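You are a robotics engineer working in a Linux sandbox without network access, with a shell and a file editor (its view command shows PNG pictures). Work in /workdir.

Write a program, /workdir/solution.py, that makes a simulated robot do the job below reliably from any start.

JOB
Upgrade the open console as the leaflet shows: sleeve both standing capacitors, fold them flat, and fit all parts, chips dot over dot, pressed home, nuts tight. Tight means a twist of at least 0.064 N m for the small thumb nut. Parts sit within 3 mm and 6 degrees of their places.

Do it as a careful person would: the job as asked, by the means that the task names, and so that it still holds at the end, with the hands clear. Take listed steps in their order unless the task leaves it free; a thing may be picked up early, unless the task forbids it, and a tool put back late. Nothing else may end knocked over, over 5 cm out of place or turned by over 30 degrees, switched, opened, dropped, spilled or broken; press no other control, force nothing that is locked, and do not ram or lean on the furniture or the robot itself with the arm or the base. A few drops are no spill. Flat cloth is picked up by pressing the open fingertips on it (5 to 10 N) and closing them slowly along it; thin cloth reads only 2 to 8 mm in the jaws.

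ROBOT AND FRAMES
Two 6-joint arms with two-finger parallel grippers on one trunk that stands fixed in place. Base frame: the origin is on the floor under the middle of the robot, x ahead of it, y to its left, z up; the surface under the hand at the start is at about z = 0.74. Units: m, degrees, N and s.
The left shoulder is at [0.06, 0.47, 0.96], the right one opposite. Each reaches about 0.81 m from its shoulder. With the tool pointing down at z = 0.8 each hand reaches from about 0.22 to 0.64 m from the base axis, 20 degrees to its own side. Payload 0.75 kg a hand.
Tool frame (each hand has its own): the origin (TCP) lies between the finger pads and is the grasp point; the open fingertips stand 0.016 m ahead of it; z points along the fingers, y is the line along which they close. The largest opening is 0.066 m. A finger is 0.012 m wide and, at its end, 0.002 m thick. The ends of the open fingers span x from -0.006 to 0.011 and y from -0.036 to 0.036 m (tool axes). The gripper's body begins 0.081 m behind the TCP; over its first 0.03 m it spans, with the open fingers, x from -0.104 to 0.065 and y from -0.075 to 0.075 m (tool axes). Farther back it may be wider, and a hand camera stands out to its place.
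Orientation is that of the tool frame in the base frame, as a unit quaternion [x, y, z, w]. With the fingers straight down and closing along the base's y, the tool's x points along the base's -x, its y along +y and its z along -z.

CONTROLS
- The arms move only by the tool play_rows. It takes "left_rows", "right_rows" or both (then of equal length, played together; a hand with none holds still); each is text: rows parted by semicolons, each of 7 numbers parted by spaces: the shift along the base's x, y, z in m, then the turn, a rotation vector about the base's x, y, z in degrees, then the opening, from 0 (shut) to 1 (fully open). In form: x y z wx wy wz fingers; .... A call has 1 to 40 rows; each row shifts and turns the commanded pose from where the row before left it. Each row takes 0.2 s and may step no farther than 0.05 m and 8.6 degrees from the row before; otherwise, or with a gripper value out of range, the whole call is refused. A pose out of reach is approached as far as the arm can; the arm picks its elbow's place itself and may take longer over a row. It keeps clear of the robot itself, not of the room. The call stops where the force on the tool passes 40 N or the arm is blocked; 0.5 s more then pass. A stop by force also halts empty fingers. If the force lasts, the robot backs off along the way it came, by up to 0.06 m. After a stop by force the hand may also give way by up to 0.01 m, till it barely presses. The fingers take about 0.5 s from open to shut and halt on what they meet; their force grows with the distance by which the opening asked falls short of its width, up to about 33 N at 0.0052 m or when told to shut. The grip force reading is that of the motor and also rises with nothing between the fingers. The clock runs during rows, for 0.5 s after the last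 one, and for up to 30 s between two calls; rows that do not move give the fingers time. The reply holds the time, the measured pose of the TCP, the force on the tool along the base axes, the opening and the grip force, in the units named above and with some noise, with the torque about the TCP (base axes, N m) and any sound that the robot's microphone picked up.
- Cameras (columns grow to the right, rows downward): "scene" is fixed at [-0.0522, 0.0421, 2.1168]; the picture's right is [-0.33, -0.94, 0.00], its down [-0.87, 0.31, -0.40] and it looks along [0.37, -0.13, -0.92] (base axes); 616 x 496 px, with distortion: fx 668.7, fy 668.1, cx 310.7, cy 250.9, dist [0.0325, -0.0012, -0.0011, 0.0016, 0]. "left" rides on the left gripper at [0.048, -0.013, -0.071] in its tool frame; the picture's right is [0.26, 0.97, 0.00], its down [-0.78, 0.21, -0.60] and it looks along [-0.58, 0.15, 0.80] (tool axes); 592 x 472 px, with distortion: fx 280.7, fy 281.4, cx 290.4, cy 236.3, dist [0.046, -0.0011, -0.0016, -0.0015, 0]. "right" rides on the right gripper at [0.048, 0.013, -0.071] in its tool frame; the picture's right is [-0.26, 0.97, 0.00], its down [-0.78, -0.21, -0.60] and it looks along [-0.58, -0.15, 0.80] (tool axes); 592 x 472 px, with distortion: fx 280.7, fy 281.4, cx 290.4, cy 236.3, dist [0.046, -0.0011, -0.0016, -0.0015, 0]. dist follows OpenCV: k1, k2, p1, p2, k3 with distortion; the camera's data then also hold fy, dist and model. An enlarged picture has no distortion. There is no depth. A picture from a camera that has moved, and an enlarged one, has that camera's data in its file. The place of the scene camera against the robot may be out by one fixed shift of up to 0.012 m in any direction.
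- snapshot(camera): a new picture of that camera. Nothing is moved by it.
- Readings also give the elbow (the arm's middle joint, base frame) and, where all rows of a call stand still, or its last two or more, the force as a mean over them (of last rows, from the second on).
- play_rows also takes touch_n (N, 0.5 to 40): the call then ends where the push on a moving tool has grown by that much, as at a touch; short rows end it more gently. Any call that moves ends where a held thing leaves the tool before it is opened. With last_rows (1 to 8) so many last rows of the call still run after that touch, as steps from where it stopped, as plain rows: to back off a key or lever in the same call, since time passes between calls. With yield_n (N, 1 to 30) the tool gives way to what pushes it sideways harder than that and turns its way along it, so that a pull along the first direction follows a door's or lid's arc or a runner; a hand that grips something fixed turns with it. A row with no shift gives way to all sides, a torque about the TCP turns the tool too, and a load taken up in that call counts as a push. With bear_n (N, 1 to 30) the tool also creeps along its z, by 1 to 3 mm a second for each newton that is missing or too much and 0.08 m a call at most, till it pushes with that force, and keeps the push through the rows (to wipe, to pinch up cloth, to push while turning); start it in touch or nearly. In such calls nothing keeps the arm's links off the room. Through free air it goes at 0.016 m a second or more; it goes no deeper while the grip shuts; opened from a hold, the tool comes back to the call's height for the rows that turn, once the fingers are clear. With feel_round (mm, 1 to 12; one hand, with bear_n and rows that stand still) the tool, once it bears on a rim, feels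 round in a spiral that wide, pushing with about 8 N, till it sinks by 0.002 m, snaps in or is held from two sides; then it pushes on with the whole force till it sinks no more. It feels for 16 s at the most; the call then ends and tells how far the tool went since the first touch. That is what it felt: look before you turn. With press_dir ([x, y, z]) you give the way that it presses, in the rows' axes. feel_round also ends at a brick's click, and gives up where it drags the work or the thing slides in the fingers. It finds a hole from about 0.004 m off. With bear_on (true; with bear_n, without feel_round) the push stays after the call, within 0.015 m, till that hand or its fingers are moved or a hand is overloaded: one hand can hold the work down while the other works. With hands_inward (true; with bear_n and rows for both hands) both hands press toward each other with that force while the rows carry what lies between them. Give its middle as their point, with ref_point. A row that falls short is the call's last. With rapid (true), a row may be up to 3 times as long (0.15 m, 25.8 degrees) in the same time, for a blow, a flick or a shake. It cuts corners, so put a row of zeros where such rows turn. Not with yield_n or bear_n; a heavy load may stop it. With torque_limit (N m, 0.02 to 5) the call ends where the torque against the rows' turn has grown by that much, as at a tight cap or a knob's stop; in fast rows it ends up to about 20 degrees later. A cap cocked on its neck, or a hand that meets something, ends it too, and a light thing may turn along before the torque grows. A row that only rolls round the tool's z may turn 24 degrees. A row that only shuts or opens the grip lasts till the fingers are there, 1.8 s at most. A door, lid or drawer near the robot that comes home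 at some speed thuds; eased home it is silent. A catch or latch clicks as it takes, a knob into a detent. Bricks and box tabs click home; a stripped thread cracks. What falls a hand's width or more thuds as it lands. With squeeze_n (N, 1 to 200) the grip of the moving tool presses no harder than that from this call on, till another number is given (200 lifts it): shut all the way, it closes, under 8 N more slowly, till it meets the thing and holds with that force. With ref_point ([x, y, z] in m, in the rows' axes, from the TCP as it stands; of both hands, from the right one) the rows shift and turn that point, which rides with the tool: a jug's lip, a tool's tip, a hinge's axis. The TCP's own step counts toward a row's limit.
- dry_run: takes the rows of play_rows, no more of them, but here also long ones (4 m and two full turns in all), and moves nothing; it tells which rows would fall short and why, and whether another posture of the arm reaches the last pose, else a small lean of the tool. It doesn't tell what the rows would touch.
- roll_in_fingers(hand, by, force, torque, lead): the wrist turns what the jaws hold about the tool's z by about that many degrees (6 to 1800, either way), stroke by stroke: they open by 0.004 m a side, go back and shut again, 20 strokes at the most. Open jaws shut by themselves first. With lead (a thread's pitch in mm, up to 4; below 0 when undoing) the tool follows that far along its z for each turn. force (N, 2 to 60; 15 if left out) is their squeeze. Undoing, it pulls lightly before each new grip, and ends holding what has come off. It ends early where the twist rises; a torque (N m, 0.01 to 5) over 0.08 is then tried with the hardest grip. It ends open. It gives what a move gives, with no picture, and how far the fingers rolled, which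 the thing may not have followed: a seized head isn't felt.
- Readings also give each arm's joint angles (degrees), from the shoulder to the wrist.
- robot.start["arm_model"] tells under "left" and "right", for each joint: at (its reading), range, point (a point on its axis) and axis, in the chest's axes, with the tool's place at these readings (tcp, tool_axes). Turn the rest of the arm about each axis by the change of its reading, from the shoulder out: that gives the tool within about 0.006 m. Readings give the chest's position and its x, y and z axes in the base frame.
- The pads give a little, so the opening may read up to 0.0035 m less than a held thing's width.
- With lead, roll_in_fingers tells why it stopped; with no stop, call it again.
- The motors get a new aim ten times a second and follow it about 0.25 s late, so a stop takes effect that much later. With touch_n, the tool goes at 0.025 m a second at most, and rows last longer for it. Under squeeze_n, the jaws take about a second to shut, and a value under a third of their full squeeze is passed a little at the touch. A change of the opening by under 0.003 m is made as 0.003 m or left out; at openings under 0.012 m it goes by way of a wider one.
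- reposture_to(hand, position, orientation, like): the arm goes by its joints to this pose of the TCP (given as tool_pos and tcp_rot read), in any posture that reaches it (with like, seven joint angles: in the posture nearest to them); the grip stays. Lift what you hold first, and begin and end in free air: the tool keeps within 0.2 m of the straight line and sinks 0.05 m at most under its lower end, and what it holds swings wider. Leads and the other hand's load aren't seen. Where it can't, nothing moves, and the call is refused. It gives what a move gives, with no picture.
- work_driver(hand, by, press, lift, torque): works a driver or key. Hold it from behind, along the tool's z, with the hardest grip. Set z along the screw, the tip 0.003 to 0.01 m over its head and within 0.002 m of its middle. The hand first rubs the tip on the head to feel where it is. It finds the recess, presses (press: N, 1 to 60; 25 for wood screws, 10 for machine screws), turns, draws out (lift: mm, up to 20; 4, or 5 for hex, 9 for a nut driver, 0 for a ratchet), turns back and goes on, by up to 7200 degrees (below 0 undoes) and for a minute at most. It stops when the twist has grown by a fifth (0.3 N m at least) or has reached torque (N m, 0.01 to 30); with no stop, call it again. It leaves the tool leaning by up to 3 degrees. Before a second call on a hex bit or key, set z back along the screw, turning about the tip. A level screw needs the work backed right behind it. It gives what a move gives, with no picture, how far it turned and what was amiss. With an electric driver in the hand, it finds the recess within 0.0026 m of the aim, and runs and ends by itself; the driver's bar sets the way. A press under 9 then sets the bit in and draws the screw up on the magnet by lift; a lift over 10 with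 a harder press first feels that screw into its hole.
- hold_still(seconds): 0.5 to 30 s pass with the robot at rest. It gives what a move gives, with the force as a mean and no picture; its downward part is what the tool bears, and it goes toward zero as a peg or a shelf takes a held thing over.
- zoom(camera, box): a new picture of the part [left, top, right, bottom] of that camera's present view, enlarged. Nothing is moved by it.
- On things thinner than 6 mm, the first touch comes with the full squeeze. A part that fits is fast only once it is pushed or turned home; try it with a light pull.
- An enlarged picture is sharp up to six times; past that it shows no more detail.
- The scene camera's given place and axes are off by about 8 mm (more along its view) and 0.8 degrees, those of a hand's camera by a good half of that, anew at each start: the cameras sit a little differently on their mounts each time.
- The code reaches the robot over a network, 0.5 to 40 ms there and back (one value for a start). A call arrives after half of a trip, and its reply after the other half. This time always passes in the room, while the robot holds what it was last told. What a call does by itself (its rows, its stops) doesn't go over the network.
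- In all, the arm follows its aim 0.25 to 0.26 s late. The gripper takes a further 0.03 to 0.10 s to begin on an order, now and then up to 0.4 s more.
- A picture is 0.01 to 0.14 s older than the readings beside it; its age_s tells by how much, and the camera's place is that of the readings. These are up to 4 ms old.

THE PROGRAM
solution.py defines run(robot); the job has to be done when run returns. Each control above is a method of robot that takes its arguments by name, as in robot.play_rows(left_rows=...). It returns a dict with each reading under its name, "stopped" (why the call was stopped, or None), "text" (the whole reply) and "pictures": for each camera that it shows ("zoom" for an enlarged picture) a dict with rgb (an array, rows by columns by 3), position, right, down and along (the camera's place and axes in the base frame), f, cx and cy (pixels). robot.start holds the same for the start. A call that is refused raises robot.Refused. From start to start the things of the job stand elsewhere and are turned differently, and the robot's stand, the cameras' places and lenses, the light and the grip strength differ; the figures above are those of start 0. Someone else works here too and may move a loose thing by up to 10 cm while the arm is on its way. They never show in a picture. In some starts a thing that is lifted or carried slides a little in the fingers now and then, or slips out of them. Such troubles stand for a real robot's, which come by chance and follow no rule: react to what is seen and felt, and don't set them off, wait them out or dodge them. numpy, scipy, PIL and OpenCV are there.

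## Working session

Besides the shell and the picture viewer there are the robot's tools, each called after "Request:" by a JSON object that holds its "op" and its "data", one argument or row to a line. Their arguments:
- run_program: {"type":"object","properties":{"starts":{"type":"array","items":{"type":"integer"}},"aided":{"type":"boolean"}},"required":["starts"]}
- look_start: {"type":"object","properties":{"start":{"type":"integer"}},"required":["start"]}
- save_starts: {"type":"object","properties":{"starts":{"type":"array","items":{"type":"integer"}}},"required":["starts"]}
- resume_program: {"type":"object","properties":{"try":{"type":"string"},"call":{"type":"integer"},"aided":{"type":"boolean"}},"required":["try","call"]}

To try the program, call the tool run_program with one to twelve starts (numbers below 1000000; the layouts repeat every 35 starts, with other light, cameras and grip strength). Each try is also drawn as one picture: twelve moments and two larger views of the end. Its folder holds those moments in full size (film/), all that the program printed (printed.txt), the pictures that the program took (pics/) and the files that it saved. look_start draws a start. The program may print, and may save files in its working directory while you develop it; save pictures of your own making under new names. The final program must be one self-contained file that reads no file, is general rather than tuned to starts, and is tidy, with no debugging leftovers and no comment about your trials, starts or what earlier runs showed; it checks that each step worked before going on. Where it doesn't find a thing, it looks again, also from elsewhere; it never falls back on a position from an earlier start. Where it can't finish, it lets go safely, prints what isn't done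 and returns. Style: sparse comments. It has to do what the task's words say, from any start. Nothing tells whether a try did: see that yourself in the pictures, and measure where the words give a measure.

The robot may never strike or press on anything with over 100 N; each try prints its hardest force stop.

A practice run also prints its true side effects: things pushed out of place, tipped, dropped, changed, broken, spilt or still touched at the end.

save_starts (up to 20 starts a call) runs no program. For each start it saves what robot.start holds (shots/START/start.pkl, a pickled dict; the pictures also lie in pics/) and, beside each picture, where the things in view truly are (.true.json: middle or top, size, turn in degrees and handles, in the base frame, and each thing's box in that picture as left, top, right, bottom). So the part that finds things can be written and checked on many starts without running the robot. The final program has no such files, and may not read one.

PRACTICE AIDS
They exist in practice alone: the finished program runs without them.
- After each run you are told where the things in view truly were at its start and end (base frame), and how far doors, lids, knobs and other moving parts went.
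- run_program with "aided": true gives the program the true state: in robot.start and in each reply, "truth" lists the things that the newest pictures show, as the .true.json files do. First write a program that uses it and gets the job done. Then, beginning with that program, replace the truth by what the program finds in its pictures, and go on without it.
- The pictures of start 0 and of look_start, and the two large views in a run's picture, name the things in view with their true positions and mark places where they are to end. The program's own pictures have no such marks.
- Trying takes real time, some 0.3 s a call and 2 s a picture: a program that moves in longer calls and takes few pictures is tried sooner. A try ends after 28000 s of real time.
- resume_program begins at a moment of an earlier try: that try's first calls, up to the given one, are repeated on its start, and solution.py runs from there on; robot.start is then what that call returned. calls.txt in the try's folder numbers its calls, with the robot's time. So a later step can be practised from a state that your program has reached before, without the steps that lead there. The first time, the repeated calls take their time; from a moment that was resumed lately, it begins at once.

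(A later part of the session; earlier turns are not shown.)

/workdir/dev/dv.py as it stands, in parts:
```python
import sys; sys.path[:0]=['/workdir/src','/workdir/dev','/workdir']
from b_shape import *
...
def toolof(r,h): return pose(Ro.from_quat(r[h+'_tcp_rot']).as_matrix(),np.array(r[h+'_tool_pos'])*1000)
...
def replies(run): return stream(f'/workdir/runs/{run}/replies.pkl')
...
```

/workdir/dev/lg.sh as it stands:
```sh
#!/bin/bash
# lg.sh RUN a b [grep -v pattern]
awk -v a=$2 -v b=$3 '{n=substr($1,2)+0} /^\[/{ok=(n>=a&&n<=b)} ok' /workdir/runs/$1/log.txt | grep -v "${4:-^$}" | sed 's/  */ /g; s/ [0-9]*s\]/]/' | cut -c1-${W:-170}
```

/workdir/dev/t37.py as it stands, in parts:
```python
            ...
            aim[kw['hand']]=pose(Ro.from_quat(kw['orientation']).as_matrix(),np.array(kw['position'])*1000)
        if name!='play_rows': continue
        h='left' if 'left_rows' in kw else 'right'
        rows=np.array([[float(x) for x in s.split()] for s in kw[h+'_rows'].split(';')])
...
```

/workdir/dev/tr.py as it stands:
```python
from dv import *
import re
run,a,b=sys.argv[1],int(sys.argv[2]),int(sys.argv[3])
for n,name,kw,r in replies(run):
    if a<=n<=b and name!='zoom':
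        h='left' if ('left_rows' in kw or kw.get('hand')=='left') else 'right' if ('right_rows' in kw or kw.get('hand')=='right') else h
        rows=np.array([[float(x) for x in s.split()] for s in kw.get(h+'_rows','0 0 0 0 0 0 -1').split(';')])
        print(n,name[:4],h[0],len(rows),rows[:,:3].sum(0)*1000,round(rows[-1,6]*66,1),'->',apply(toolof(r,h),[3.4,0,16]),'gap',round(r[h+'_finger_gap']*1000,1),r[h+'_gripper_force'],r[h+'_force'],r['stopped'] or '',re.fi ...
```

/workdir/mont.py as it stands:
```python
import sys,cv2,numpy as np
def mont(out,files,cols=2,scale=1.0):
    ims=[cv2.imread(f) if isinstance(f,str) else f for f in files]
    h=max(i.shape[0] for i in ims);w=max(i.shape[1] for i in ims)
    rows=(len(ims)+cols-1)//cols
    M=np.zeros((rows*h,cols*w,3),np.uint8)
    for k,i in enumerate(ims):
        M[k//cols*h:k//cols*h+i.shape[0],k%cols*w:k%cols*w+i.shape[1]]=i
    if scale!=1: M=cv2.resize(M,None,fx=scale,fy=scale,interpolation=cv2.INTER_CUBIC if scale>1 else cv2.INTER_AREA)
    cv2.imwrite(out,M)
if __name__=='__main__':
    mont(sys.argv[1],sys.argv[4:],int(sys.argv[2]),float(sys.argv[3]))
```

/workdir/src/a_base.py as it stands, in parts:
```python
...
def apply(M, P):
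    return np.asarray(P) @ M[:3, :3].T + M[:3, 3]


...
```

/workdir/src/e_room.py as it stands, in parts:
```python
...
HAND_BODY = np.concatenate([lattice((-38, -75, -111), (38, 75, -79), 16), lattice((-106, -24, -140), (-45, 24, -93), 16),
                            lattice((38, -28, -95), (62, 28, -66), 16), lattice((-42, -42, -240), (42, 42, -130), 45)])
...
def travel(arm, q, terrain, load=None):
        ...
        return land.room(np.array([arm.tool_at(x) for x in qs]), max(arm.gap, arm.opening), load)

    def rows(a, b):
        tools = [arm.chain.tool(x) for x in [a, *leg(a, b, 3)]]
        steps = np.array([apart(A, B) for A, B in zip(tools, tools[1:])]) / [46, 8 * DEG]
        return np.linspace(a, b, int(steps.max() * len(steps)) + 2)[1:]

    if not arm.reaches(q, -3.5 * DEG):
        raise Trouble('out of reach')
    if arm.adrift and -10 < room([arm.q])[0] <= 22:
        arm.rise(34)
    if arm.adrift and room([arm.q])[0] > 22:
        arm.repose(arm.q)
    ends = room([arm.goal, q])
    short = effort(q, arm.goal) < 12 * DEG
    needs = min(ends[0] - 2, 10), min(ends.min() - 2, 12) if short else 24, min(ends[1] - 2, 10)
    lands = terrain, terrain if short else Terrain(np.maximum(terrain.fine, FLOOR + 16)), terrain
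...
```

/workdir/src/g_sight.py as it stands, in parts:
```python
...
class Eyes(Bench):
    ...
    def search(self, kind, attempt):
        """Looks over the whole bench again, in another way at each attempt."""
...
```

View /tmp/m.png

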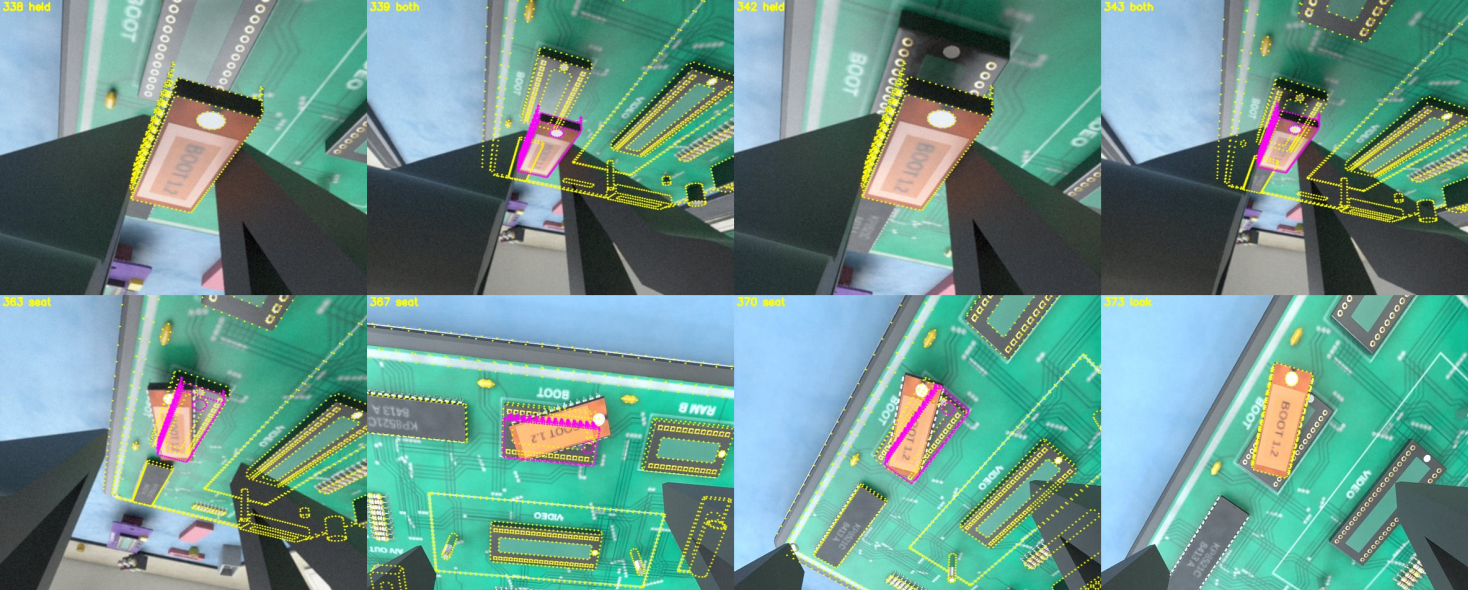

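```bash
cd /workdir; cat > dev/t38.py <<'E'
import re,sys,glob
for f in sorted(glob.glob(f'/workdir/runs/{sys.argv[1]}_*/log.txt')):
    L=[re.sub(r'\s+',' ',l) for l in open(f)];run=f.split('/')[-2][4:]
    plan='';sw=0;cons=[];last=''
    for i,l in enumerate(L):
        if ' plan ' in l: plan=l;sw=0;cons=[]
        if ' sway ' in l: sw+=1
        if ' feel ' in l or ' sway ' in l: last=re.findall(r'\] \w+ [^\[]*\[([^\]]*)\]',l)[0]
        if ' console ' in l and 'TROUBLE' not in l: cons.append(l.split()[3])
        m=re.search(r'\[(\d+) \d+s\] left (.*chip|upgrade card|jack block|modulator lid) (\S+)',l)
        if m and (len(sys.argv)<3 or re.search(sys.argv[2],m.group(2))):
            out=[]
            for k in L[i+1:i+40]:
                if ' plan ' in k or 'STEP' in k or re.search(r'\] left ',k): break
                if ' press ' in k: out.append('p'+k.split()[3]+('SNAP' if 'snap' in k else ''))
                if ' in place ' in k: out.append('ip'+re.search(r'(\d\.\d+) \[',k).group(1))
                if 'TROUBLE' in k: out.append('TR')
            z=re.search(r' z \[([^\]]*)\]',plan).group(1)
            print(run,m.group(1),m.group(2)[:6],'R' if 'right' in plan else 'L',f'z[{z}]','con',cons[-2:],'sw',sw,f'[{last}]',*out)
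E
python3 dev/t38.py 013 chip; python3 dev/t38.py 013 'card|jack|lid'
```

```text
start1 382 boot c R z[ 0. 0.38 -0.92] con ['0.79', '0.79'] sw 0 [0.83 0.13 0.46] p10 p18SNAP
start1 465 memory L z[ 0. 0.26 -0.97] con ['0.78', '0.77'] sw 0 [0.03 0.33 1.02] p10SNAP
start1 1053 graphi R z[ 0. 0. -1.] con ['0.78', '0.79'] sw 0 [0.99 1.2 2.2 ] p10 p18 TR p12 p20SNAP
start13 353 boot c L z[ 0.5 0. -0.87] con ['0.69', '0.71'] sw 0 [ 0.93 -1.69 1.88] p10 p18 p24 ip0.35 ip0.4 ip0.42
start13 400 boot c R z[ 0. 0. -1.] con ['0.85', '0.84'] sw 0 [0.15 0.33 1.4 ] p10 p18SNAP
start13 437 memory L z[ 0.26 0. -0.97] con ['0.6', '0.6'] sw 2 [-0.1 -0.27 2.59] p10 p18 p24 ip0.38 ip0.36 ip0.38
start13 540 memory L z[ 0.71 0. -0.71] con ['0.5', '0.55'] sw 1 [ 0.32 -1.16 0.46] p10 p18 p24 ip0.46 p12 p20 p27 ip0.39 ip0.57 ip0.44
start13 607 memory R z[-0.13 0. -0.99] con ['0.82', '0.81'] sw 2 [ 2.28 -0.71 4.37]
start13 625 memory R z[-0.13 0. -0.99] con ['0.8', '0.76'] sw 4 [-0.34 0.45 4.24]
start13 643 memory R z[-0.13 0. -0.99] con ['0.8', '0.73'] sw 5 [1.21 2.16 2.37] p10 p18 p24 ip0.76 p12SNAP
start13 810 memory R z[-0.26 0. -0.97] con ['0.68', '0.7'] sw 0 [-0.05 1.56 1.43] p10 p18 p24 ip0.8 p12 p20SNAP
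start13 1286 graphi R z[ 0. 0. -1.] con ['0.78', '0.76'] sw 0 [0.14 0.79 1.41] p10 p18SNAP
start14 337 boot c L z[ 0.61 0. -0.79] con ['0.81', '0.81'] sw 0 [ 0.35 -0.5 2.3 ] p10 p18SNAP
start14 370 memory L z[ 0. 0.5 -0.87] con ['0.74', '0.73'] sw 0 [ 0.35 -0.03 0.7 ] p10 p18 p24 ip0.69 p12 p20SNAP
start14 426 memory L z[ 0.13 0. -0.99] con ['0.68', '0.68'] sw 0 [-0.3 0.62 0.23] p10 p18 p24 ip0.75 p12SNAP
start14 824 graphi R z[-0.13 0. -0.99] con ['0.79', '0.79'] sw 0 [ 0.47 0.8 -0.28] p10 p18SNAP
start15 378 boot c R z[ 0. 0. -1.] con ['0.85', '0.84'] sw 0 [-0.31 0.38 0.49] p10 p18SNAP
start15 445 memory L z[ 0. 0.26 -0.97] con ['0.76', '0.81'] sw 1 [ 0.72 -0.44 0.02] p10 p18 p24 ip0.88 p12 p20SNAP
start15 569 memory L z[ 0. 0. -1.] con ['0.77', '0.76'] sw 1 [-0.11 -0.19 1.08] p10 p18SNAP
start3 569 boot c R z[ 0.13 0. -0.99] con ['0.82', '0.82'] sw 0 [0.09 0.73 1.69] p10 p18 p24 ip0.69 p12 p20SNAP
start3 623 memory R z[-0.38 0. -0.92] con ['0.78', '0.78'] sw 0 [0.11 0.88 0.88] p10 p18 p24SNAP
start3 729 memory L z[ 0. 0.38 -0.92] con ['0.74', '0.68'] sw 0 [-0.35 0. 1.54] p10 p18SNAP
start3 1100 graphi R z[ 0. 0. -1.] con ['0.75', '0.76'] sw 0 [ 0.31 -0.29 -0.09] p10 p18 p24 ip0.83 p12 p20SNAP
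start5 346 boot c R z[ 0. -0.26 -0.97] con ['0.74', '0.74'] sw 0 [0.66 0.39 1.57] p10 p18SNAP
start5 380 memory L z[ 0.26 0. -0.97] con ['0.84', '0.83'] sw 0 [ 0.73 -0.3 2.36] p10 p18 p24 ip0.85 p12SNAP
start5 502 memory L z[ 0. 0. -1.] con ['0.66', '0.62'] sw 0 [ 0.03 -0.4 -0.19] p10 p18 p24 ip0.82 p12SNAP
start5 923 graphi R z[ 0. 0. -1.] con ['0.7', '0.72'] sw 0 [ 0.22 -0.27 -0.01] p10 p18 p24 ip0.76 p12 p20SNAP
start6 367 boot c R z[ 0. 0. -1.] con ['0.84', '0.83'] sw 0 [0.39 0.96 0.28] p10 p18SNAP
start6 405 memory L z[ 0.38 0. -0.92] con ['0.82', '0.81'] sw 1 [ 0.06 -0.39 0.71] p10 p18SNAP
start6 440 memory L z[ 0.26 0. -0.97] con ['0.51', '0.53'] sw 0 [-0.14 0.25 0.86] p10 p18 p24 ip0.76 p12SNAP
start6 943 graphi R z[ 0. 0. -1.] con ['0.76', '0.77'] sw 1 [0.01 0.25 0.09] p10 p18 p24SNAP
start7 458 memory L z[ 0.26 0. -0.97] con ['0.83', '0.86'] sw 0 [ 0.27 -0.19 0.69] p10 p18 p24 ip0.87 p12 p20SNAP
start7 565 memory L z[ 0.13 0. -0.99] con ['0.49', '0.48'] sw 0 [ 0.06 -0.43 0.28] p10 p18SNAP
start7 1032 graphi R z[ 0. 0. -1.] con ['0.8', '0.81'] sw 0 [0.28 0.35 1.29] p10 p18SNAP
start8 291 boot c L z[ 0.38 0. -0.92] con ['0.85', '0.84'] sw 1 [-0.06 -0.43 0.6 ] p10 p18 p24 ip0.84 p12 p20SNAP
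start8 344 memory L z[ 0.13 0. -0.99] con ['0.78', '0.76'] sw 0 [ 0.52 -0.7 0.4 ] p10 p18SNAP
start8 382 memory L z[ 0.13 0. -0.99] con ['0.71', '0.68'] sw 0 [ 0.44 -0.6 0.01] p10 p18 p24 ip0.84 p12 p20 p27 ip0.68 p12 p20 p30 ip0.67
start8 817 graphi R z[ 0. 0. -1.] con ['0.72', '0.72'] sw 0 [0.75 0.8 0.16] p10 p18SNAP
start1 814 upgrad R z[-0.13 0. -0.99] con ['0.8', '0.8'] sw 0 [0.24 0.28 0.96] p10 p18SNAP
start1 1114 modula L z[ 0. -0.26 -0.97] con ['0.79', '0.78'] sw 2 [0.19 0.57 0.66] p10SNAP
start1 1212 jack b R z[ 0.13 0. -0.99] con ['0.8', '0.82'] sw 1 [0.36 0.22 1.16] p10 p18SNAP
start13 952 upgrad R z[-0.13 0. -0.99] con ['0.73', '0.72'] sw 1 [0.11 0.28 1.2 ] p10 p18SNAP
start13 1323 modula L z[ 0. 0.38 -0.92] con ['0.73', '0.72'] sw 0 [ 1.01 -0.62 -0.01] p10SNAP
start13 1424 jack b R z[ 0. 0. -1.] con ['0.78', '0.77'] sw 1 [0.54 0.63 1.04] p10 p18SNAP
start14 570 upgrad R z[-0.13 0. -0.99] con ['0.78', '0.79'] sw 0 [0.07 0.41 1.06] p10 p18SNAP
start14 862 modula L z[-0.5 0. -0.87] con ['0.7', '0.7'] sw 0 [ 0.64 -0.18 1.02] p10SNAP
start14 938 jack b R z[ 0. 0. -1.] con ['0.82', '0.81'] sw 0 [-0.13 -0.24 1.14] p10SNAP
start15 1064 modula L z[ 0. 0.38 -0.92] con ['0.79', '0.78'] sw 1 [ 0.16 -0.09 0.47] p10SNAP
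start15 1226 jack b R z[ 0.13 0. -0.99] con ['0.85', '0.83'] sw 0 [ 0.15 -0.36 1.05] p10 p18SNAP
start15 1473 upgrad R z[ 0. 0. -1.] con ['0.71', '0.73'] sw 1 [0.25 0.06 1.32] p10 p18SNAP
start3 855 upgrad R z[-0.13 0. -0.99] con ['0.74', '0.71'] sw 2 [ 0.29 -0.41 2.6 ] p10 p18SNAP
start3 1160 modula L z[ 0. 0.71 -0.71] con ['0.76', '0.72'] sw 0 [ 1.42 -0.27 0.05] p10 p18SNAP
start3 1256 jack b R z[-0.13 0. -0.99] con ['0.74', '0.76'] sw 0 [-0.13 0.14 2.07] p10SNAP
start5 642 upgrad R z[ 0. 0. -1.] con ['0.71', '0.7'] sw 0 [-0.09 0.43 1.37] p10 p18SNAP
start5 980 modula L z[ 0. 0.38 -0.92] con ['0.77', '0.73'] sw 0 [ 0.39 -0.36 0.56] p10SNAP
start5 1079 jack b R z[ 0.13 0. -0.99] con ['0.8', '0.77'] sw 1 [ 0.05 -0.67 1.35] p10SNAP
start6 583 upgrad R z[ 0. 0. -1.] con ['0.72', '0.71'] sw 0 [-0.01 0.35 0.74] p10 p18SNAP
start6 983 modula L z[ 0.5 0. -0.87] con ['0.76', '0.77'] sw 2 [ 0.23 -0.57 0.82] p10SNAP
start6 1085 jack b R z[ 0. 0. -1.] con ['0.78', '0.78'] sw 1 [-0.08 0.58 1.81] p10SNAP
start7 687 upgrad R z[ 0. 0. -1.] con ['0.81', '0.8'] sw 1 [-0.33 -0.65 1.05] p10 p18SNAP TR p12 p20 p27 ip0.83 p12 p20 p30 ip0.84 p12
start7 1071 modula L z[ 0. 0.38 -0.92] con ['0.78', '0.79'] sw 2 [0.02 0.02 0.18] p10SNAP
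start7 1149 jack b R z[-0.79 0. -0.61] con ['0.71', '0.7'] sw 2 [-0.02 0.54 2.36] p10 p18SNAP
start8 564 upgrad R z[ 0. 0. -1.] con ['0.68', '0.66'] sw 0 [0.51 0.35 0.83] p10 p18SNAP
start8 857 modula L z[ 0. 0.13 -0.99] con ['0.76', '0.78'] sw 0 [ 0.76 -0.48 -0.21] p10SNAP
start8 953 jack b R z[ 0.26 0. -0.97] con ['0.76', '0.75'] sw 0 [0.51 0.02 1.05] p10SNAP
```

```bash
cd /workdir; grep -h "mount\|calibrated" runs/013_start{13,14,6,7}/log.txt | cut -c1-170; grep -h "console 0\.[0-4]\|console 0.5[0-3]" runs/013_*/log.txt /dev/null -H | sed 's/runs.013_//; s/log.txt//; s/  */ /g' | cut -c1-110; python3 mont.py /tmp/m.png 4 0.62 runs/013_start13/dbg/0{235,427,525,598}_both.jpg runs/013_start14/dbg/0180_both.jpg $(ls runs/013_start7/dbg/05[45]*_both.jpg | tail -n 1) $(ls runs/013_start6/dbg/04[23]*_both.jpg | tail -n 1) runs/013_start13/dbg/0571_seat.jpg
```

```text
[6 6s] mount 1.9 [ 49.69  14.4  -78.74]
[10 10s] mount 1.84 [ 42.92 -15.29 -65.67]
[31 54s] calibrated right [ 0.17  0.35 -0.23 -3.57 -0.72  1.77] [-28.99  -4.62   1.01  -0.     0.     0.04] [459.04 -42.14 745.     0.     0.    -1.54]
[54 106s] calibrated left [ 0.06  0.14  0.19 -2.84 -2.07 -2.09] [-9.9   0.32 -2.68  0.   -0.01  0.04] [459.04 -42.14 745.     0.     0.    -1.54]
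[6 6s] mount 1.83 [ 57.95  15.54 -75.31]
[10 10s] mount 1.79 [ 47.13 -13.48 -72.19]
[32 60s] calibrated right [-0.07 -0.18  0.46  3.61 -0.66  4.77] [ 19.05 -53.55   0.86  -0.    -0.     0.07] [536.77 -55.81 745.     0.     0.    -1.48]
[54 108s] calibrated left [ 0.06 -0.01 -0.29 -0.23  0.35 -4.36] [  5.66 -55.98   1.73  -0.     0.     0.09] [536.77 -55.81 745.     0.     0.    -1.48]
[6 6s] mount 1.72 [ 49.37  13.13 -73.7 ]
[10 11s] mount 1.84 [ 49.88 -10.37 -73.33]
[32 58s] calibrated right [ 0.12  0.33 -0.36 -2.81 -0.47  0.36] [-21.39   4.14   0.19  -0.     0.     0.02] [463.04 -94.33 745.     0.     0.    -1.57]
[54 108s] calibrated left [ 0.1  -0.2   0.6  -4.47 -0.56  0.8 ] [ 2.2   8.5  -1.03  0.   -0.    0.03] [463.04 -94.33 745.     0.     0.    -1.57]
[6 6s] mount 1.83 [ 42.33   4.36 -67.91]
[10 10s] mount 1.84 [ 34.23 -11.01 -61.78]
[32 58s] calibrated right [ 0.13  0.31 -0.21 -2.3   0.54  2.83] [-12.23 -11.82   0.11  -0.    -0.     0.06] [467.2  -38.29 745.     0.     0.    -1.52]
[54 109s] calibrated left [ 0.13  0.04 -0.54 -6.19 -1.19 -1.  ] [-3.34 -9.57  2.13 -0.    0.    0.08] [467.2  -38.29 745.     0.     0.    -1.52]
start13/:[235 358s] console 0.33 376.91 [-1.3 -4.61 0.08 -0.47 -0.17 0.23]
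start13/:[550 854s] console 0.49 761.33 [ 0.1 0.07 -0.3 0.14 0.02 -0.03]
start14/:[180 303s] console 0.29 433.65 [-1.89 -4.03 -0.04 0.19 -0.21 -1.11]
start6/:[427 928s] console 0.51 564.57 [0.22 0.39 0.18 0.24 0. 0.13]
start6/:[431 932s] console 0.53 607.9 [ 0.3 0.16 0.76 0.31 -0.04 -0.04]
start6/:[450 956s] console 0.44 919.63 [-0.57 0.28 -0.22 0.42 0.04 0.03]
start7/:[551 1050s] console 0.49 700.98 [-0.53 0.18 0.21 0.25 0.05 0.01]
start7/:[555 1054s] console 0.48 737.45 [0.05 0.18 0.41 0.24 0.02 0.02]
```

View /tmp/m.png

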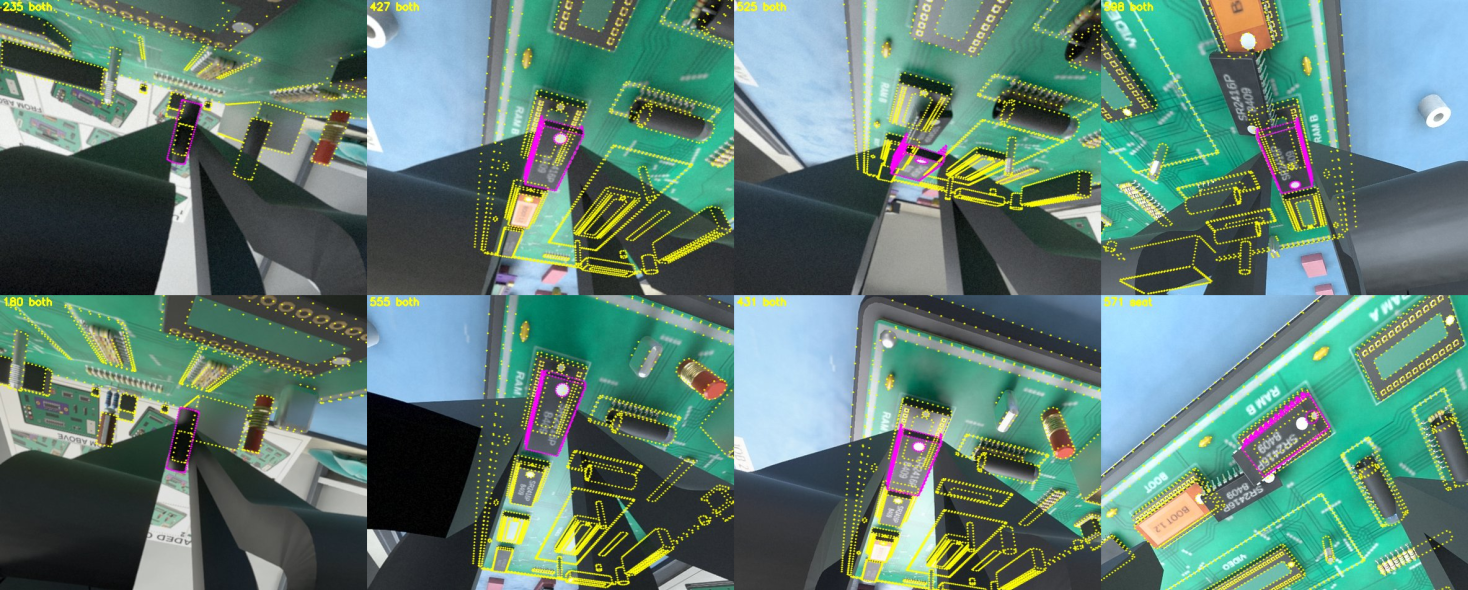

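```bash
cd /workdir; grep -h "tight travel" runs/013_*/log.txt -H | sed 's/runs.013_//; s/log.txt//; s/  */ /g' | cut -c1-110 | awk '{k=$1" "$5; if(k!=p) print; p=k}' | head -n 60;  W=190 dev/lg.sh 013_start7 405 440 'descend' | head -n 30; python3 dev/tr.py 013_start7 425 436 | cut -c1-170
```

```text
start1/:[599 1063s] tight travel 1200.0 [194.06 191.41]
start1/:[1444 2452s] tight travel 40.0 [187.43 199.61]
start13/:[206 328s] tight travel 40.0 [-1010.19 16. ]
start13/:[467 701s] tight travel 60.29 [-1043.31 9.93]
start4/:[38 76s] tight travel 40.0 [-991.77 16.49]
start6/:[39 77s] tight travel 40.0 [-982.98 22.88]
start6/:[127 228s] tight travel 22.92 [254. 22.12]
start6/:[205 340s] tight travel 40.38 [ 6.49 22.09]
start6/:[210 364s] tight travel 80.0 [-1083.01 56.42]
start6/:[213 369s] tight travel 120.0 [56.44 20.78]
start6/:[218 395s] tight travel 80.0 [-1084.83 66.97]
start6/:[221 401s] tight travel 160.0 [67.02 20.93]
start6/:[226 429s] tight travel 480.0 [53.64 73.53]
start6/:[231 450s] tight travel 760.0 [55.44 73.99]
start6/:[236 472s] tight travel 160.0 [-1082.97 75.86]
start6/:[239 476s] tight travel 158.71 [ 75.86 -1118.94]
start6/:[244 504s] tight travel 80.0 [-1084.52 53.59]
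start6/:[247 507s] tight travel 85.59 [53.66 21.81]
start6/:[255 536s] tight travel 40.0 [59. 22.01]
start6/:[260 564s] tight travel 320.0 [-1083.51 73.69]
start6/:[263 570s] tight travel 237.73 [73.72 22.79]
start6/:[268 598s] tight travel 200.0 [-1082.04 75.86]
start6/:[271 601s] tight travel 56.43 [75.86 21.49]
start6/:[279 632s] tight travel 40.0 [51.68 21.94]
start6/:[284 658s] tight travel 200.0 [-1084.65 69.86]
start6/:[287 661s] tight travel 173.2 [69.86 21.35]
start6/:[292 686s] tight travel 280.0 [-1084.68 69.86]
start6/:[295 689s] tight travel 162.59 [69.86 21.87]
start6/:[300 713s] tight travel 840.0 [-1081.88 71.77]
start6/:[305 735s] tight travel 640.0 [-1083.22 73.53]
start6/:[890 1633s] tight travel 40.0 [62.01 17.81]
start6/:[902 1661s] tight travel 200.0 [-1073.63 24. ]
start6/:[1142 2009s] tight travel 22.33 [254. 21.93]
start6/:[1150 2022s] tight travel 34.59 [69.86 22.18]
start6/:[1158 2051s] tight travel 80.0 [66.98 22.07]
start6/:[1166 2080s] tight travel 31.05 [62.65 21.91]
start6/:[1174 2108s] tight travel 174.39 [ 75.86 -1119.1 ]
start6/:[1179 2130s] tight travel 600.0 [55.53 73.99]
start6/:[1190 2160s] tight travel 40.0 [17. 24.]
start7/:[307 548s] tight travel 680.0 [233.72 156.55]
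start7/:[379 702s] tight travel 600.0 [205.92 208.94]
start7/:[419 794s] tight travel 30.01 [168.29 28.03]
start7/:[422 813s] tight travel 40.0 [28.03 80.28]
start7/:[428 826s] tight travel 1360.0 [239.72 168.96]
start7/:[428 826s] tight travel 280.0 [239.72 75.45]
start7/:[431 834s] tight travel 1120.0 [75.45 71.53]
start7/:[1242 2023s] tight travel 720.0 [84.93 80.06]
start7/:[1281 2094s] tight travel 1080.0 [205.86 212.1 ]
[407] plan boot chip right stage 4.09 0.15 0.32 0.13 tip [0. 1.5 6.3] z [ 0. -1. 0.] y [1. 0. 0.]
[410] confirm boot chip 0.41 [ 2.36 -0.25 3.05 -1.86 2.49 6.39] own 0.0 0.0 [('boot chip', 39), ('boot chip', 39), ('boot chip', 194), ('boot chip', 194), ('graphics chip', 64), ('graphics c
[410] TROUBLE the boot chip does not lie as it seemed to
[413] study boot chip [311.55 -46.4 745. ]
[413] look round boot chip [311.55 -46.4 752.98]
[419] plan boot chip right stage 6.99 1.31 0.28 1.0 tip [ 0. -0.56 6.86] z [ 0. -0.71 0.71] y [-1. -0. -0.]
[419] tight travel 30.01 [168.29 28.03]
[422] confirm boot chip 0.39 [-0.76 -0.37 -0.52 0.1 -0.06 0.57] own -164.61 -0.38 [] False
[422] TROUBLE the boot chip does not lie as it seemed to
[422] tight travel 40.0 [28.03 80.28]
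[425] study boot chip [314.58 -51.81 745. ]
[425] look round boot chip [314.58 -51.81 755.64]
[428] tight travel 1360.0 [239.72 168.96]
[428] TROUBLE no free way for the arm
[428] tight travel 280.0 [239.72 75.45]
[431] study boot chip [ 306.14 -198.47 745. ]
[431] tight travel 1120.0 [75.45 71.53]
[431] TROUBLE no free way for the arm
[431] tight travel 1120.0 [75.45 71.53]
[431] TROUBLE no free way for the arm
[431] tight travel 1120.0 [75.45 71.53]
[431] TROUBLE no free way for the arm
[431] tight travel 1120.0 [75.45 71.53]
[431] TROUBLE no free way for the arm
[431] tight travel 1120.0 [75.45 71.53]
[431] TROUBLE no free way for the arm
[431] tight travel 1120.0 [75.45 71.53]
[431] TROUBLE no free way for the arm
[431] STEP 2 boot chip False
[431] plan memory chip left final 1.08 0.3 0.36 0.42 tip [-8.14 0. 5.68] z [ 0.26 0. -0.97] y [-0. -1. -0.]
426 play r 7 [  9.69   1.76 180.41] 66.0 -> [309.39 -55.18 985.62] gap 65.9 0.0 [-0.6, -0.2, -6.0]  
427 hold r 1 [0. 0. 0.] -66.0 -> [309.42 -54.97 986.33] gap 65.9 0.0 [-0.9, 0.0, -6.4]  
429 play r 8 [ -19.37 -138.66 -172.44] 66.0 -> [ 288.83 -199.5   826.42] gap 65.9 0.1 [5.8, 8.8, -1.6]  
430 hold r 1 [0. 0. 0.] -66.0 -> [ 288.83 -199.7   826.42] gap 65.9 0.0 [5.1, 7.2, -2.6]  
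432 play r 28 [  -8.17 -244.03  162.33] 66.0 -> [ 278.95 -442.03  993.6 ] gap 65.9 0.0 [6.6, 1.0, 1.4]  
433 play l 21 [ 134.62 -261.43 -207.44] 41.6 -> [409.67 140.28 783.85] gap 40.8 0.0 [-7.3, 9.9, 2.7]  
434 hold l 1 [0. 0. 0.] -66.0 -> [409.79 140.06 783.94] gap 40.8 0.1 [-6.0, 9.1, 3.0]  
436 play l 3 [ -1.51  -0.05 -22.13] 41.6 -> [409.44 138.16 762.42] gap 40.8 0.2 [-2.9, 3.4, 2.3]  
```

```bash
cd /workdir; cat > dev/t39.py <<'E'
import sys; sys.path[:0]=['/workdir/dev','/workdir/src']
from dv import *
from e_room import *
import glob,re
near=[]
for d in sorted(glob.glob('/workdir/runs/0*')):
    run=d.split('/')[-1]
    try: R=replies(run)
    except Exception: continue
    for n,name,kw,r in R:
        if name!='play_rows': continue
        h='left' if 'left_rows' in kw else 'right'
        P=apply(toolof(r,h),HAND_BODY)
        dist=np.hypot(np.maximum(P[:,0]-100,0),np.maximum(np.abs(P[:,1])-100,0));k=np.argmin(dist)
        t=r['text']
        if 'out of reach' in t or 'itself' in t or 'blocked' in t:
            print(run,n,h,np.round(P[k]),[l[:200] for l in t.split('\n') if 'reach' in l or 'itself' in l or 'blocked' in l])
        else: near.append((dist[k],run,n,h,np.round(P[k])))
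near.sort(key=lambda x:x[0])
for x in near[:14]: print(x)
E
python3 dev/t39.py | cut -c1-330 | tail -n 40
```

```text
007_start1 63 right [ 406. -451.  926.] ['stopped in row 25 (right hand): the arm was blocked (forearm on something outside); the commanded pose is now the measured one']
007_start5 119 right [ 75. -75. 976.] ["right hand out of reach, approached as far as the arm can: row 40 (row 40: the arm would meet the robot's body; short by 0.02 m and 2.0 degrees)"]
007_start5 230 left [ 73. -77. 971.] ["left hand out of reach, approached as far as the arm can: row 28 (row 28: the arm would meet the robot's body; short by 0.005 m and 3.0 degrees)"]
007_start5 266 left [107. 120. 994.] ["left hand out of reach, approached as far as the arm can: row 39 (row 39: the arm would meet the robot's body; short by 0.027 m and 3.0 degrees)"]
007_start6 61 right [ 385. -507.  951.] ['stopped in row 32 (right hand): the arm was blocked (forearm on something outside); the commanded pose is now the measured one']
007_start7 127 right [  86.  -90. 1008.] ["right hand out of reach, approached as far as the arm can: row 34 (row 34: the arm would meet the robot's body; short by 0.004 m and 2.0 degrees)"]
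007_start7 130 right [ 128.   84. 1031.] ["right hand out of reach, approached as far as the arm can: row 28 (row 28: the arm would meet the robot's body; short by 0.01 m and 0.0 degrees)"]
007_start9 62 right [ 289. -449.  918.] ['stopped in row 34 (right hand): the arm was blocked (forearm on something outside); the commanded pose is now the measured one']
(np.float64(0.0), '007_start5', 120, 'right', array([ 75., -75., 976.]))
(np.float64(13.862735058974152), '007_start5', 132, 'right', array([114., -89., 980.]))
(np.float64(21.43916535533272), '007_start5', 267, 'left', array([107., 120., 994.]))
(np.float64(57.66763453183364), '007_start7', 99, 'right', array([ 135., -146.,  948.]))
(np.float64(57.69515983189973), '007_start7', 100, 'right', array([ 135., -146.,  948.]))
(np.float64(59.22052200358135), '011_start50', 17, 'right', array([159., -63., 981.]))
(np.float64(64.55939709713437), '011_start114', 17, 'right', array([165., -70., 993.]))
(np.float64(66.72239741666058), '007_start1', 22, 'right', array([167., -72., 983.]))
(np.float64(67.07978993401275), '011_start114', 127, 'right', array([167.,  49., 980.]))
(np.float64(67.07978993401275), '011_start114', 128, 'right', array([167.,  49., 980.]))
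(np.float64(67.59293062136305), '011_start114', 125, 'right', array([168.,  49., 985.]))
(np.float64(67.89383840253768), '011_start114', 129, 'right', array([ 168.,   50., 1006.]))
(np.float64(67.89491716245769), '011_start114', 126, 'right', array([168.,  49., 983.]))
(np.float64(67.93562374183131), '011_start114', 124, 'right', array([168.,  49., 990.]))
```

View /workdir/runs/013_start14/film.png

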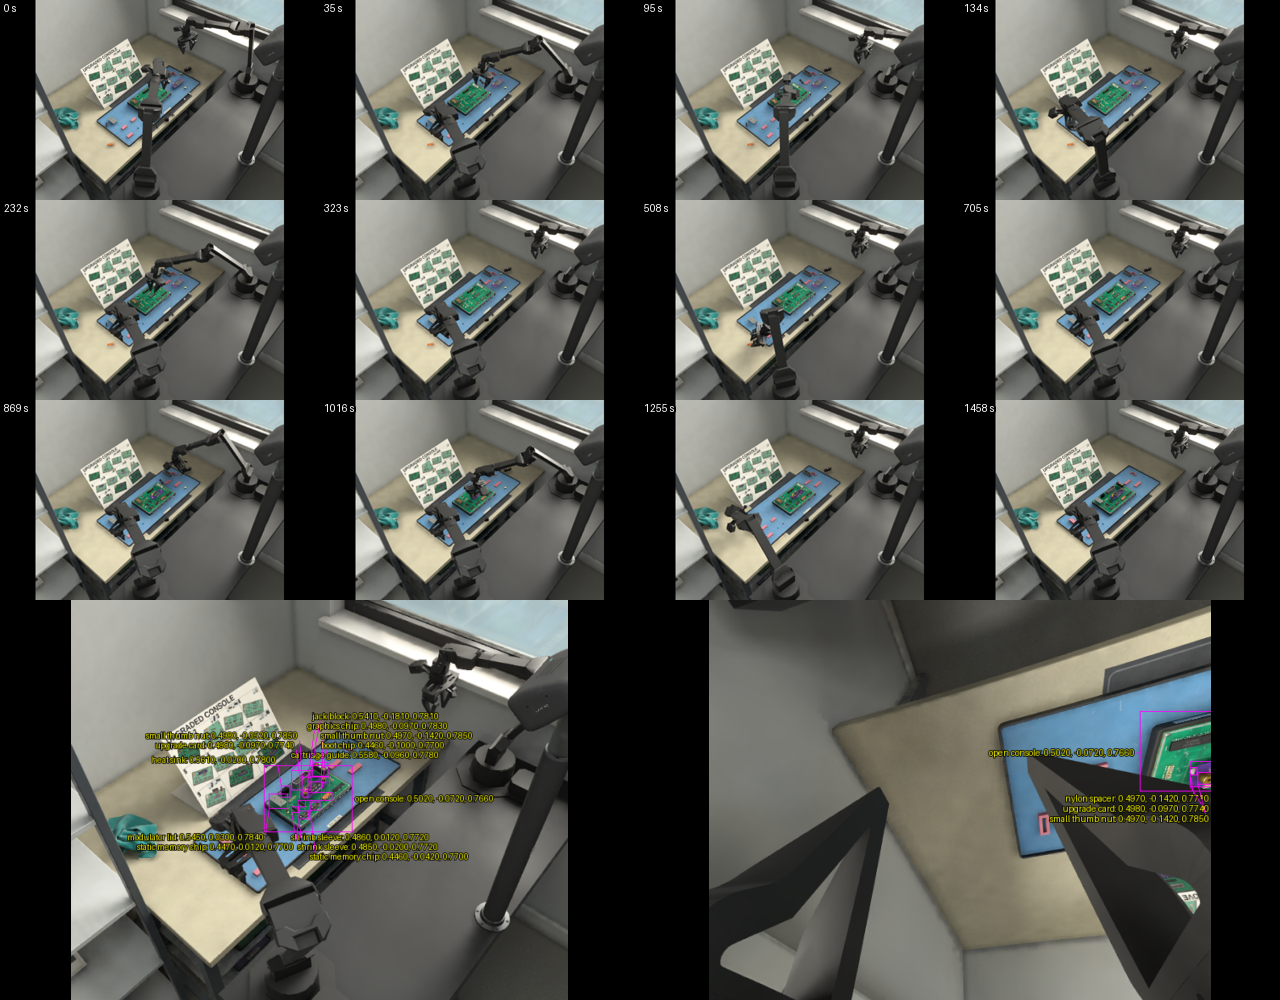

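```bash
cd /workdir; time python3 dev/t36.py | cut -c1-260; cat dev/t31.py
```

```text
013_start7 74 true boot chi [618 208 748] up0.08 w122 l0.90 score 0.80 seen 162 weigh boot chi [618 208 748] up0.08 w5 l0.04 area 135 w7 boot chi [625 203 748] up0.08 w0 l0.00
   guesses ['boot chi [617 209 759] up0.00 w52 l52.21 6', 'boot chi [615 210 759] up0.00 w43 l43.07 175', 'boot chi [629 203 759] up0.00 w21 l21.01 177']
   parts []
013_start7 77 true boot chi [618 208 748] up0.01 w215 l1.47 score 0.88 seen 161 weigh boot chi [618 208 748] up0.01 w67 l0.46 area 146 w7 boot chi [615 208 748] up0.01 w69 l0.30
   guesses ['boot chi [610 207 759] up0.00 w113 l112.92 8', 'boot chi [622 222 759] up0.00 w38 l38.43 76', 'boot chi [615 206 759] up0.00 w115 l115.49 180', 'boot chi [609 207 755] up-1.00 w227 l226.86 91', 'boot chi [619 194 755] up-1.00 w109 l108.54 104', 'b
   parts ['boot chi [601 189 753] up0.11 w41 l0.11', 'boot chi [600 212 758] up0.47 w88 l0.44', 'boot chi [604 206 759] up-0.03 w66 l0.18', 'boot chi [614 209 744] up-1.00 w172 l0.33', 'boot chi [612 209 752] up-0.87 w133 l0.35', 'boot chi [614 209 744] up-1.0
013_start7 1275 true boot chi [623 204 748] up0.00 w27 l0.17 score 0.78 seen 152 weigh boot chi [623 204 748] up0.00 w-75 l-0.48 area 159 w7 boot chi [630 205 748] up0.00 w0 l0.00
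   guesses ['boot chi [617 198 759] up0.00 w46 l46.27 172', 'boot chi [619 198 759] up0.00 w27 l26.90 180']
   parts ['boot chi [618 205 748] up-0.00 w47 l0.30']
013_start1 68 true memory c [295 293 748] up0.00 w-71 l-0.36 score 0.54 seen 160 weigh memory c [295 293 748] up0.00 w-88 l-0.44 area 198 w7 memory c [293 302 748] up0.00 w25 l0.13
   guesses ['memory c [289 300 759] up0.00 w41 l40.57 177', 'memory c [294 300 759] up0.00 w57 l57.31 179']
   parts ['memory c [325 251 753] up-0.01 w52 l0.26', 'memory c [330 250 753] up-0.02 w42 l0.20', 'memory c [328 257 753] up-0.00 w34 l0.17', 'memory c [323 256 753] up0.01 w47 l0.24']
013_start1 83 true memory c [287 299 748] up0.01 w186 l0.88 score 0.81 seen 136 weigh memory c [287 299 748] up0.01 w84 l0.40 area 211 w7 memory c [285 299 748] up0.01 w50 l0.24
   guesses ['memory c [296 292 755] up1.00 w57 l57.39 89', 'memory c [288 299 759] up0.00 w56 l55.60 4', 'memory c [292 300 759] up0.00 w67 l67.14 179']
   parts ['memory c [322 253 753] up0.06 w41 l0.23', 'memory c [287 299 748] up0.01 w194 l0.92', 'memory c [291 300 748] up-0.01 w157 l0.77', 'memory c [326 255 753] up-0.06 w42 l0.23', 'memory c [291 300 748] up-0.00 w149 l0.73', 'memory c [287 299 748] up-0.
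013_start1 1444 true memory c [296 292 748] up-0.03 w11 l0.06 score 0.51 seen 158 weigh memory c [296 292 748] up-0.03 w8 l0.04 area 182 w7 memory c [294 300 748] up-0.03 w58 l0.32
   guesses ['memory c [300 292 755] up1.00 w263 l262.73 178', 'memory c [298 306 755] up1.00 w108 l108.48 178', 'memory c [304 285 759] up0.00 w136 l136.25 177', 'memory c [302 300 759] up0.00 w101 l100.55 177', 'memory c [307 299 759] up0.00 w102 l101.86 180'
   parts ['memory c [309 294 756] up0.02 w39 l0.18', 'memory c [290 299 748] up0.02 w134 l0.75', 'memory c [295 300 748] up-0.02 w163 l0.89', 'memory c [295 299 748] up-0.03 w147 l0.79']
013_start1 1447 true memory c [292 299 748] up-0.01 w185 l0.87 score 0.84 seen 144 weigh memory c [292 299 748] up-0.01 w68 l0.32 area 214 w7 memory c [291 300 748] up-0.01 w46 l0.22
   guesses ['memory c [304 300 759] up0.00 w68 l68.09 165', 'memory c [292 300 759] up0.00 w41 l41.42 180']
   parts ['memory c [304 244 756] up0.04 w32 l0.13', 'memory c [308 245 753] up-0.04 w33 l0.14', 'memory c [303 254 756] up0.04 w49 l0.20', 'memory c [308 262 753] up-0.04 w79 l0.34', 'memory c [303 273 753] up0.04 w46 l0.19', 'memory c [307 274 753] up-0.04 w
013_start1 1512 true memory c [292 300 748] up0.00 w167 l0.95 score 0.72 seen 146 weigh memory c [292 300 748] up0.00 w89 l0.51 area 176 w7 memory c [291 303 748] up0.00 w104 l0.59
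   guesses ['memory c [294 300 755] up1.00 w135 l134.79 178', 'memory c [288 300 759] up0.00 w86 l86.27 172', 'memory c [298 288 759] up0.00 w67 l66.51 176', 'memory c [301 306 759] up0.00 w59 l58.95 128', 'memory c [292 301 759] up0.00 w93 l93.29 180', 'memor
   parts ['memory c [288 300 748] up0.01 w115 l0.65', 'memory c [292 300 748] up0.00 w166 l0.95', 'memory c [291 305 748] up0.01 w60 l0.36']
013_start1 1752 true memory c [288 295 748] up-0.00 w26 l0.15 score 0.57 seen 146 weigh memory c [288 295 748] up-0.00 w1 l0.00 area 170 w7 memory c [286 301 748] up-0.00 w92 l0.54
   guesses ['memory c [292 301 759] up0.00 w50 l49.58 180', 'memory c [297 284 759] up0.00 w24 l23.52 180']
   parts ['memory c [292 301 748] up0.00 w113 l0.68', 'memory c [287 301 748] up0.00 w86 l0.52']
"""survey regression on the 011 runs"""
from lk import *
from sv import survey
import g_paint,time
T=pickle.load(open('/workdir/tmp/trays.pkl','rb'));GT=pickle.load(open('/workdir/tmp/gt.pkl','rb'))
def bench_of(run):
    V,st,D=survey(run);b=offline(int(run.split('start')[1])%35);b.loose=[];b.console=st['console'];b.tray=T[run];b.mat=b.tray@(shift(-14,14,0) if run.endswith('86') else np.eye(4))
    pts=[apply(st['tray'],[x,side*y,0]) for side in(-1,1) for row,y in enumerate((75,225,375)) for x in(-140,0,140)[::1-2*(row%2)]]
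    return b,V,pts
if __name__=='__main__':
  if len(sys.argv)>2: g_paint.EDGE_BONUS=float(sys.argv[2])
  for run in list(GT)[int(sys.argv[1])::2]:
    b,V,pts=bench_of(run);t=time.time();land=b.terrain(bare=True);fits=[]
    for v,p in zip(V,pts): fits+=Sight(b,v,p,False).parts(KINDS,p,82,land)
    got=share_out(fits,[k for k,_ in STEPS]);false=[f for f in fits if all(norm(g[1]-f.middle)>22 for g in GT[run])]
    print(run,len(fits),'fits',len(got),'got; false',sorted([round(float(f.likeness),2) for f in false])[::-1][:6],len(false),round(time.time()-t),'s')
    for f in got:
        c=f.middle;g=min([g for g in GT[run] if g[0]==f.kind.name],key=lambda g:norm(g[1]-c),default=None);tilt=angle(f.pose[:3,2],EZ)/DEG
        rival=max([o for o in fits if o.kind is not f.kind and overlap(o,f)>.35],key=lambda o:o.worth,default=None)
        if g is None or norm(g[1]-c)>4 or (abs(tilt-g[2])>12 and f.kind not in(SLEEVE,GUIDE,SPACER)) or f.likeness<.55 or (rival and rival.worth>f.worth):
            print('    ',brief(f),f'e{getattr(f,"score",0):.2f} tilt {tilt:.0f}',(np.round(c-g[1]),g[2]) if g else None,brief(rival) if rival else '')
    for g in GT[run]:
        if not any(f.kind.name==g[0] and norm(f.middle-g[1])<10 for f in got): print('     MISSED',g[0],np.round(apply(inv(b.tray),g[1])),g[2],[brief(f) for f in sorted(fits,key=lambda f:-f.worth) if norm(f.middle-g[1])<15][:3])
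real	1m30.285s
user	1m28.622s
sys	0m1.420s
```

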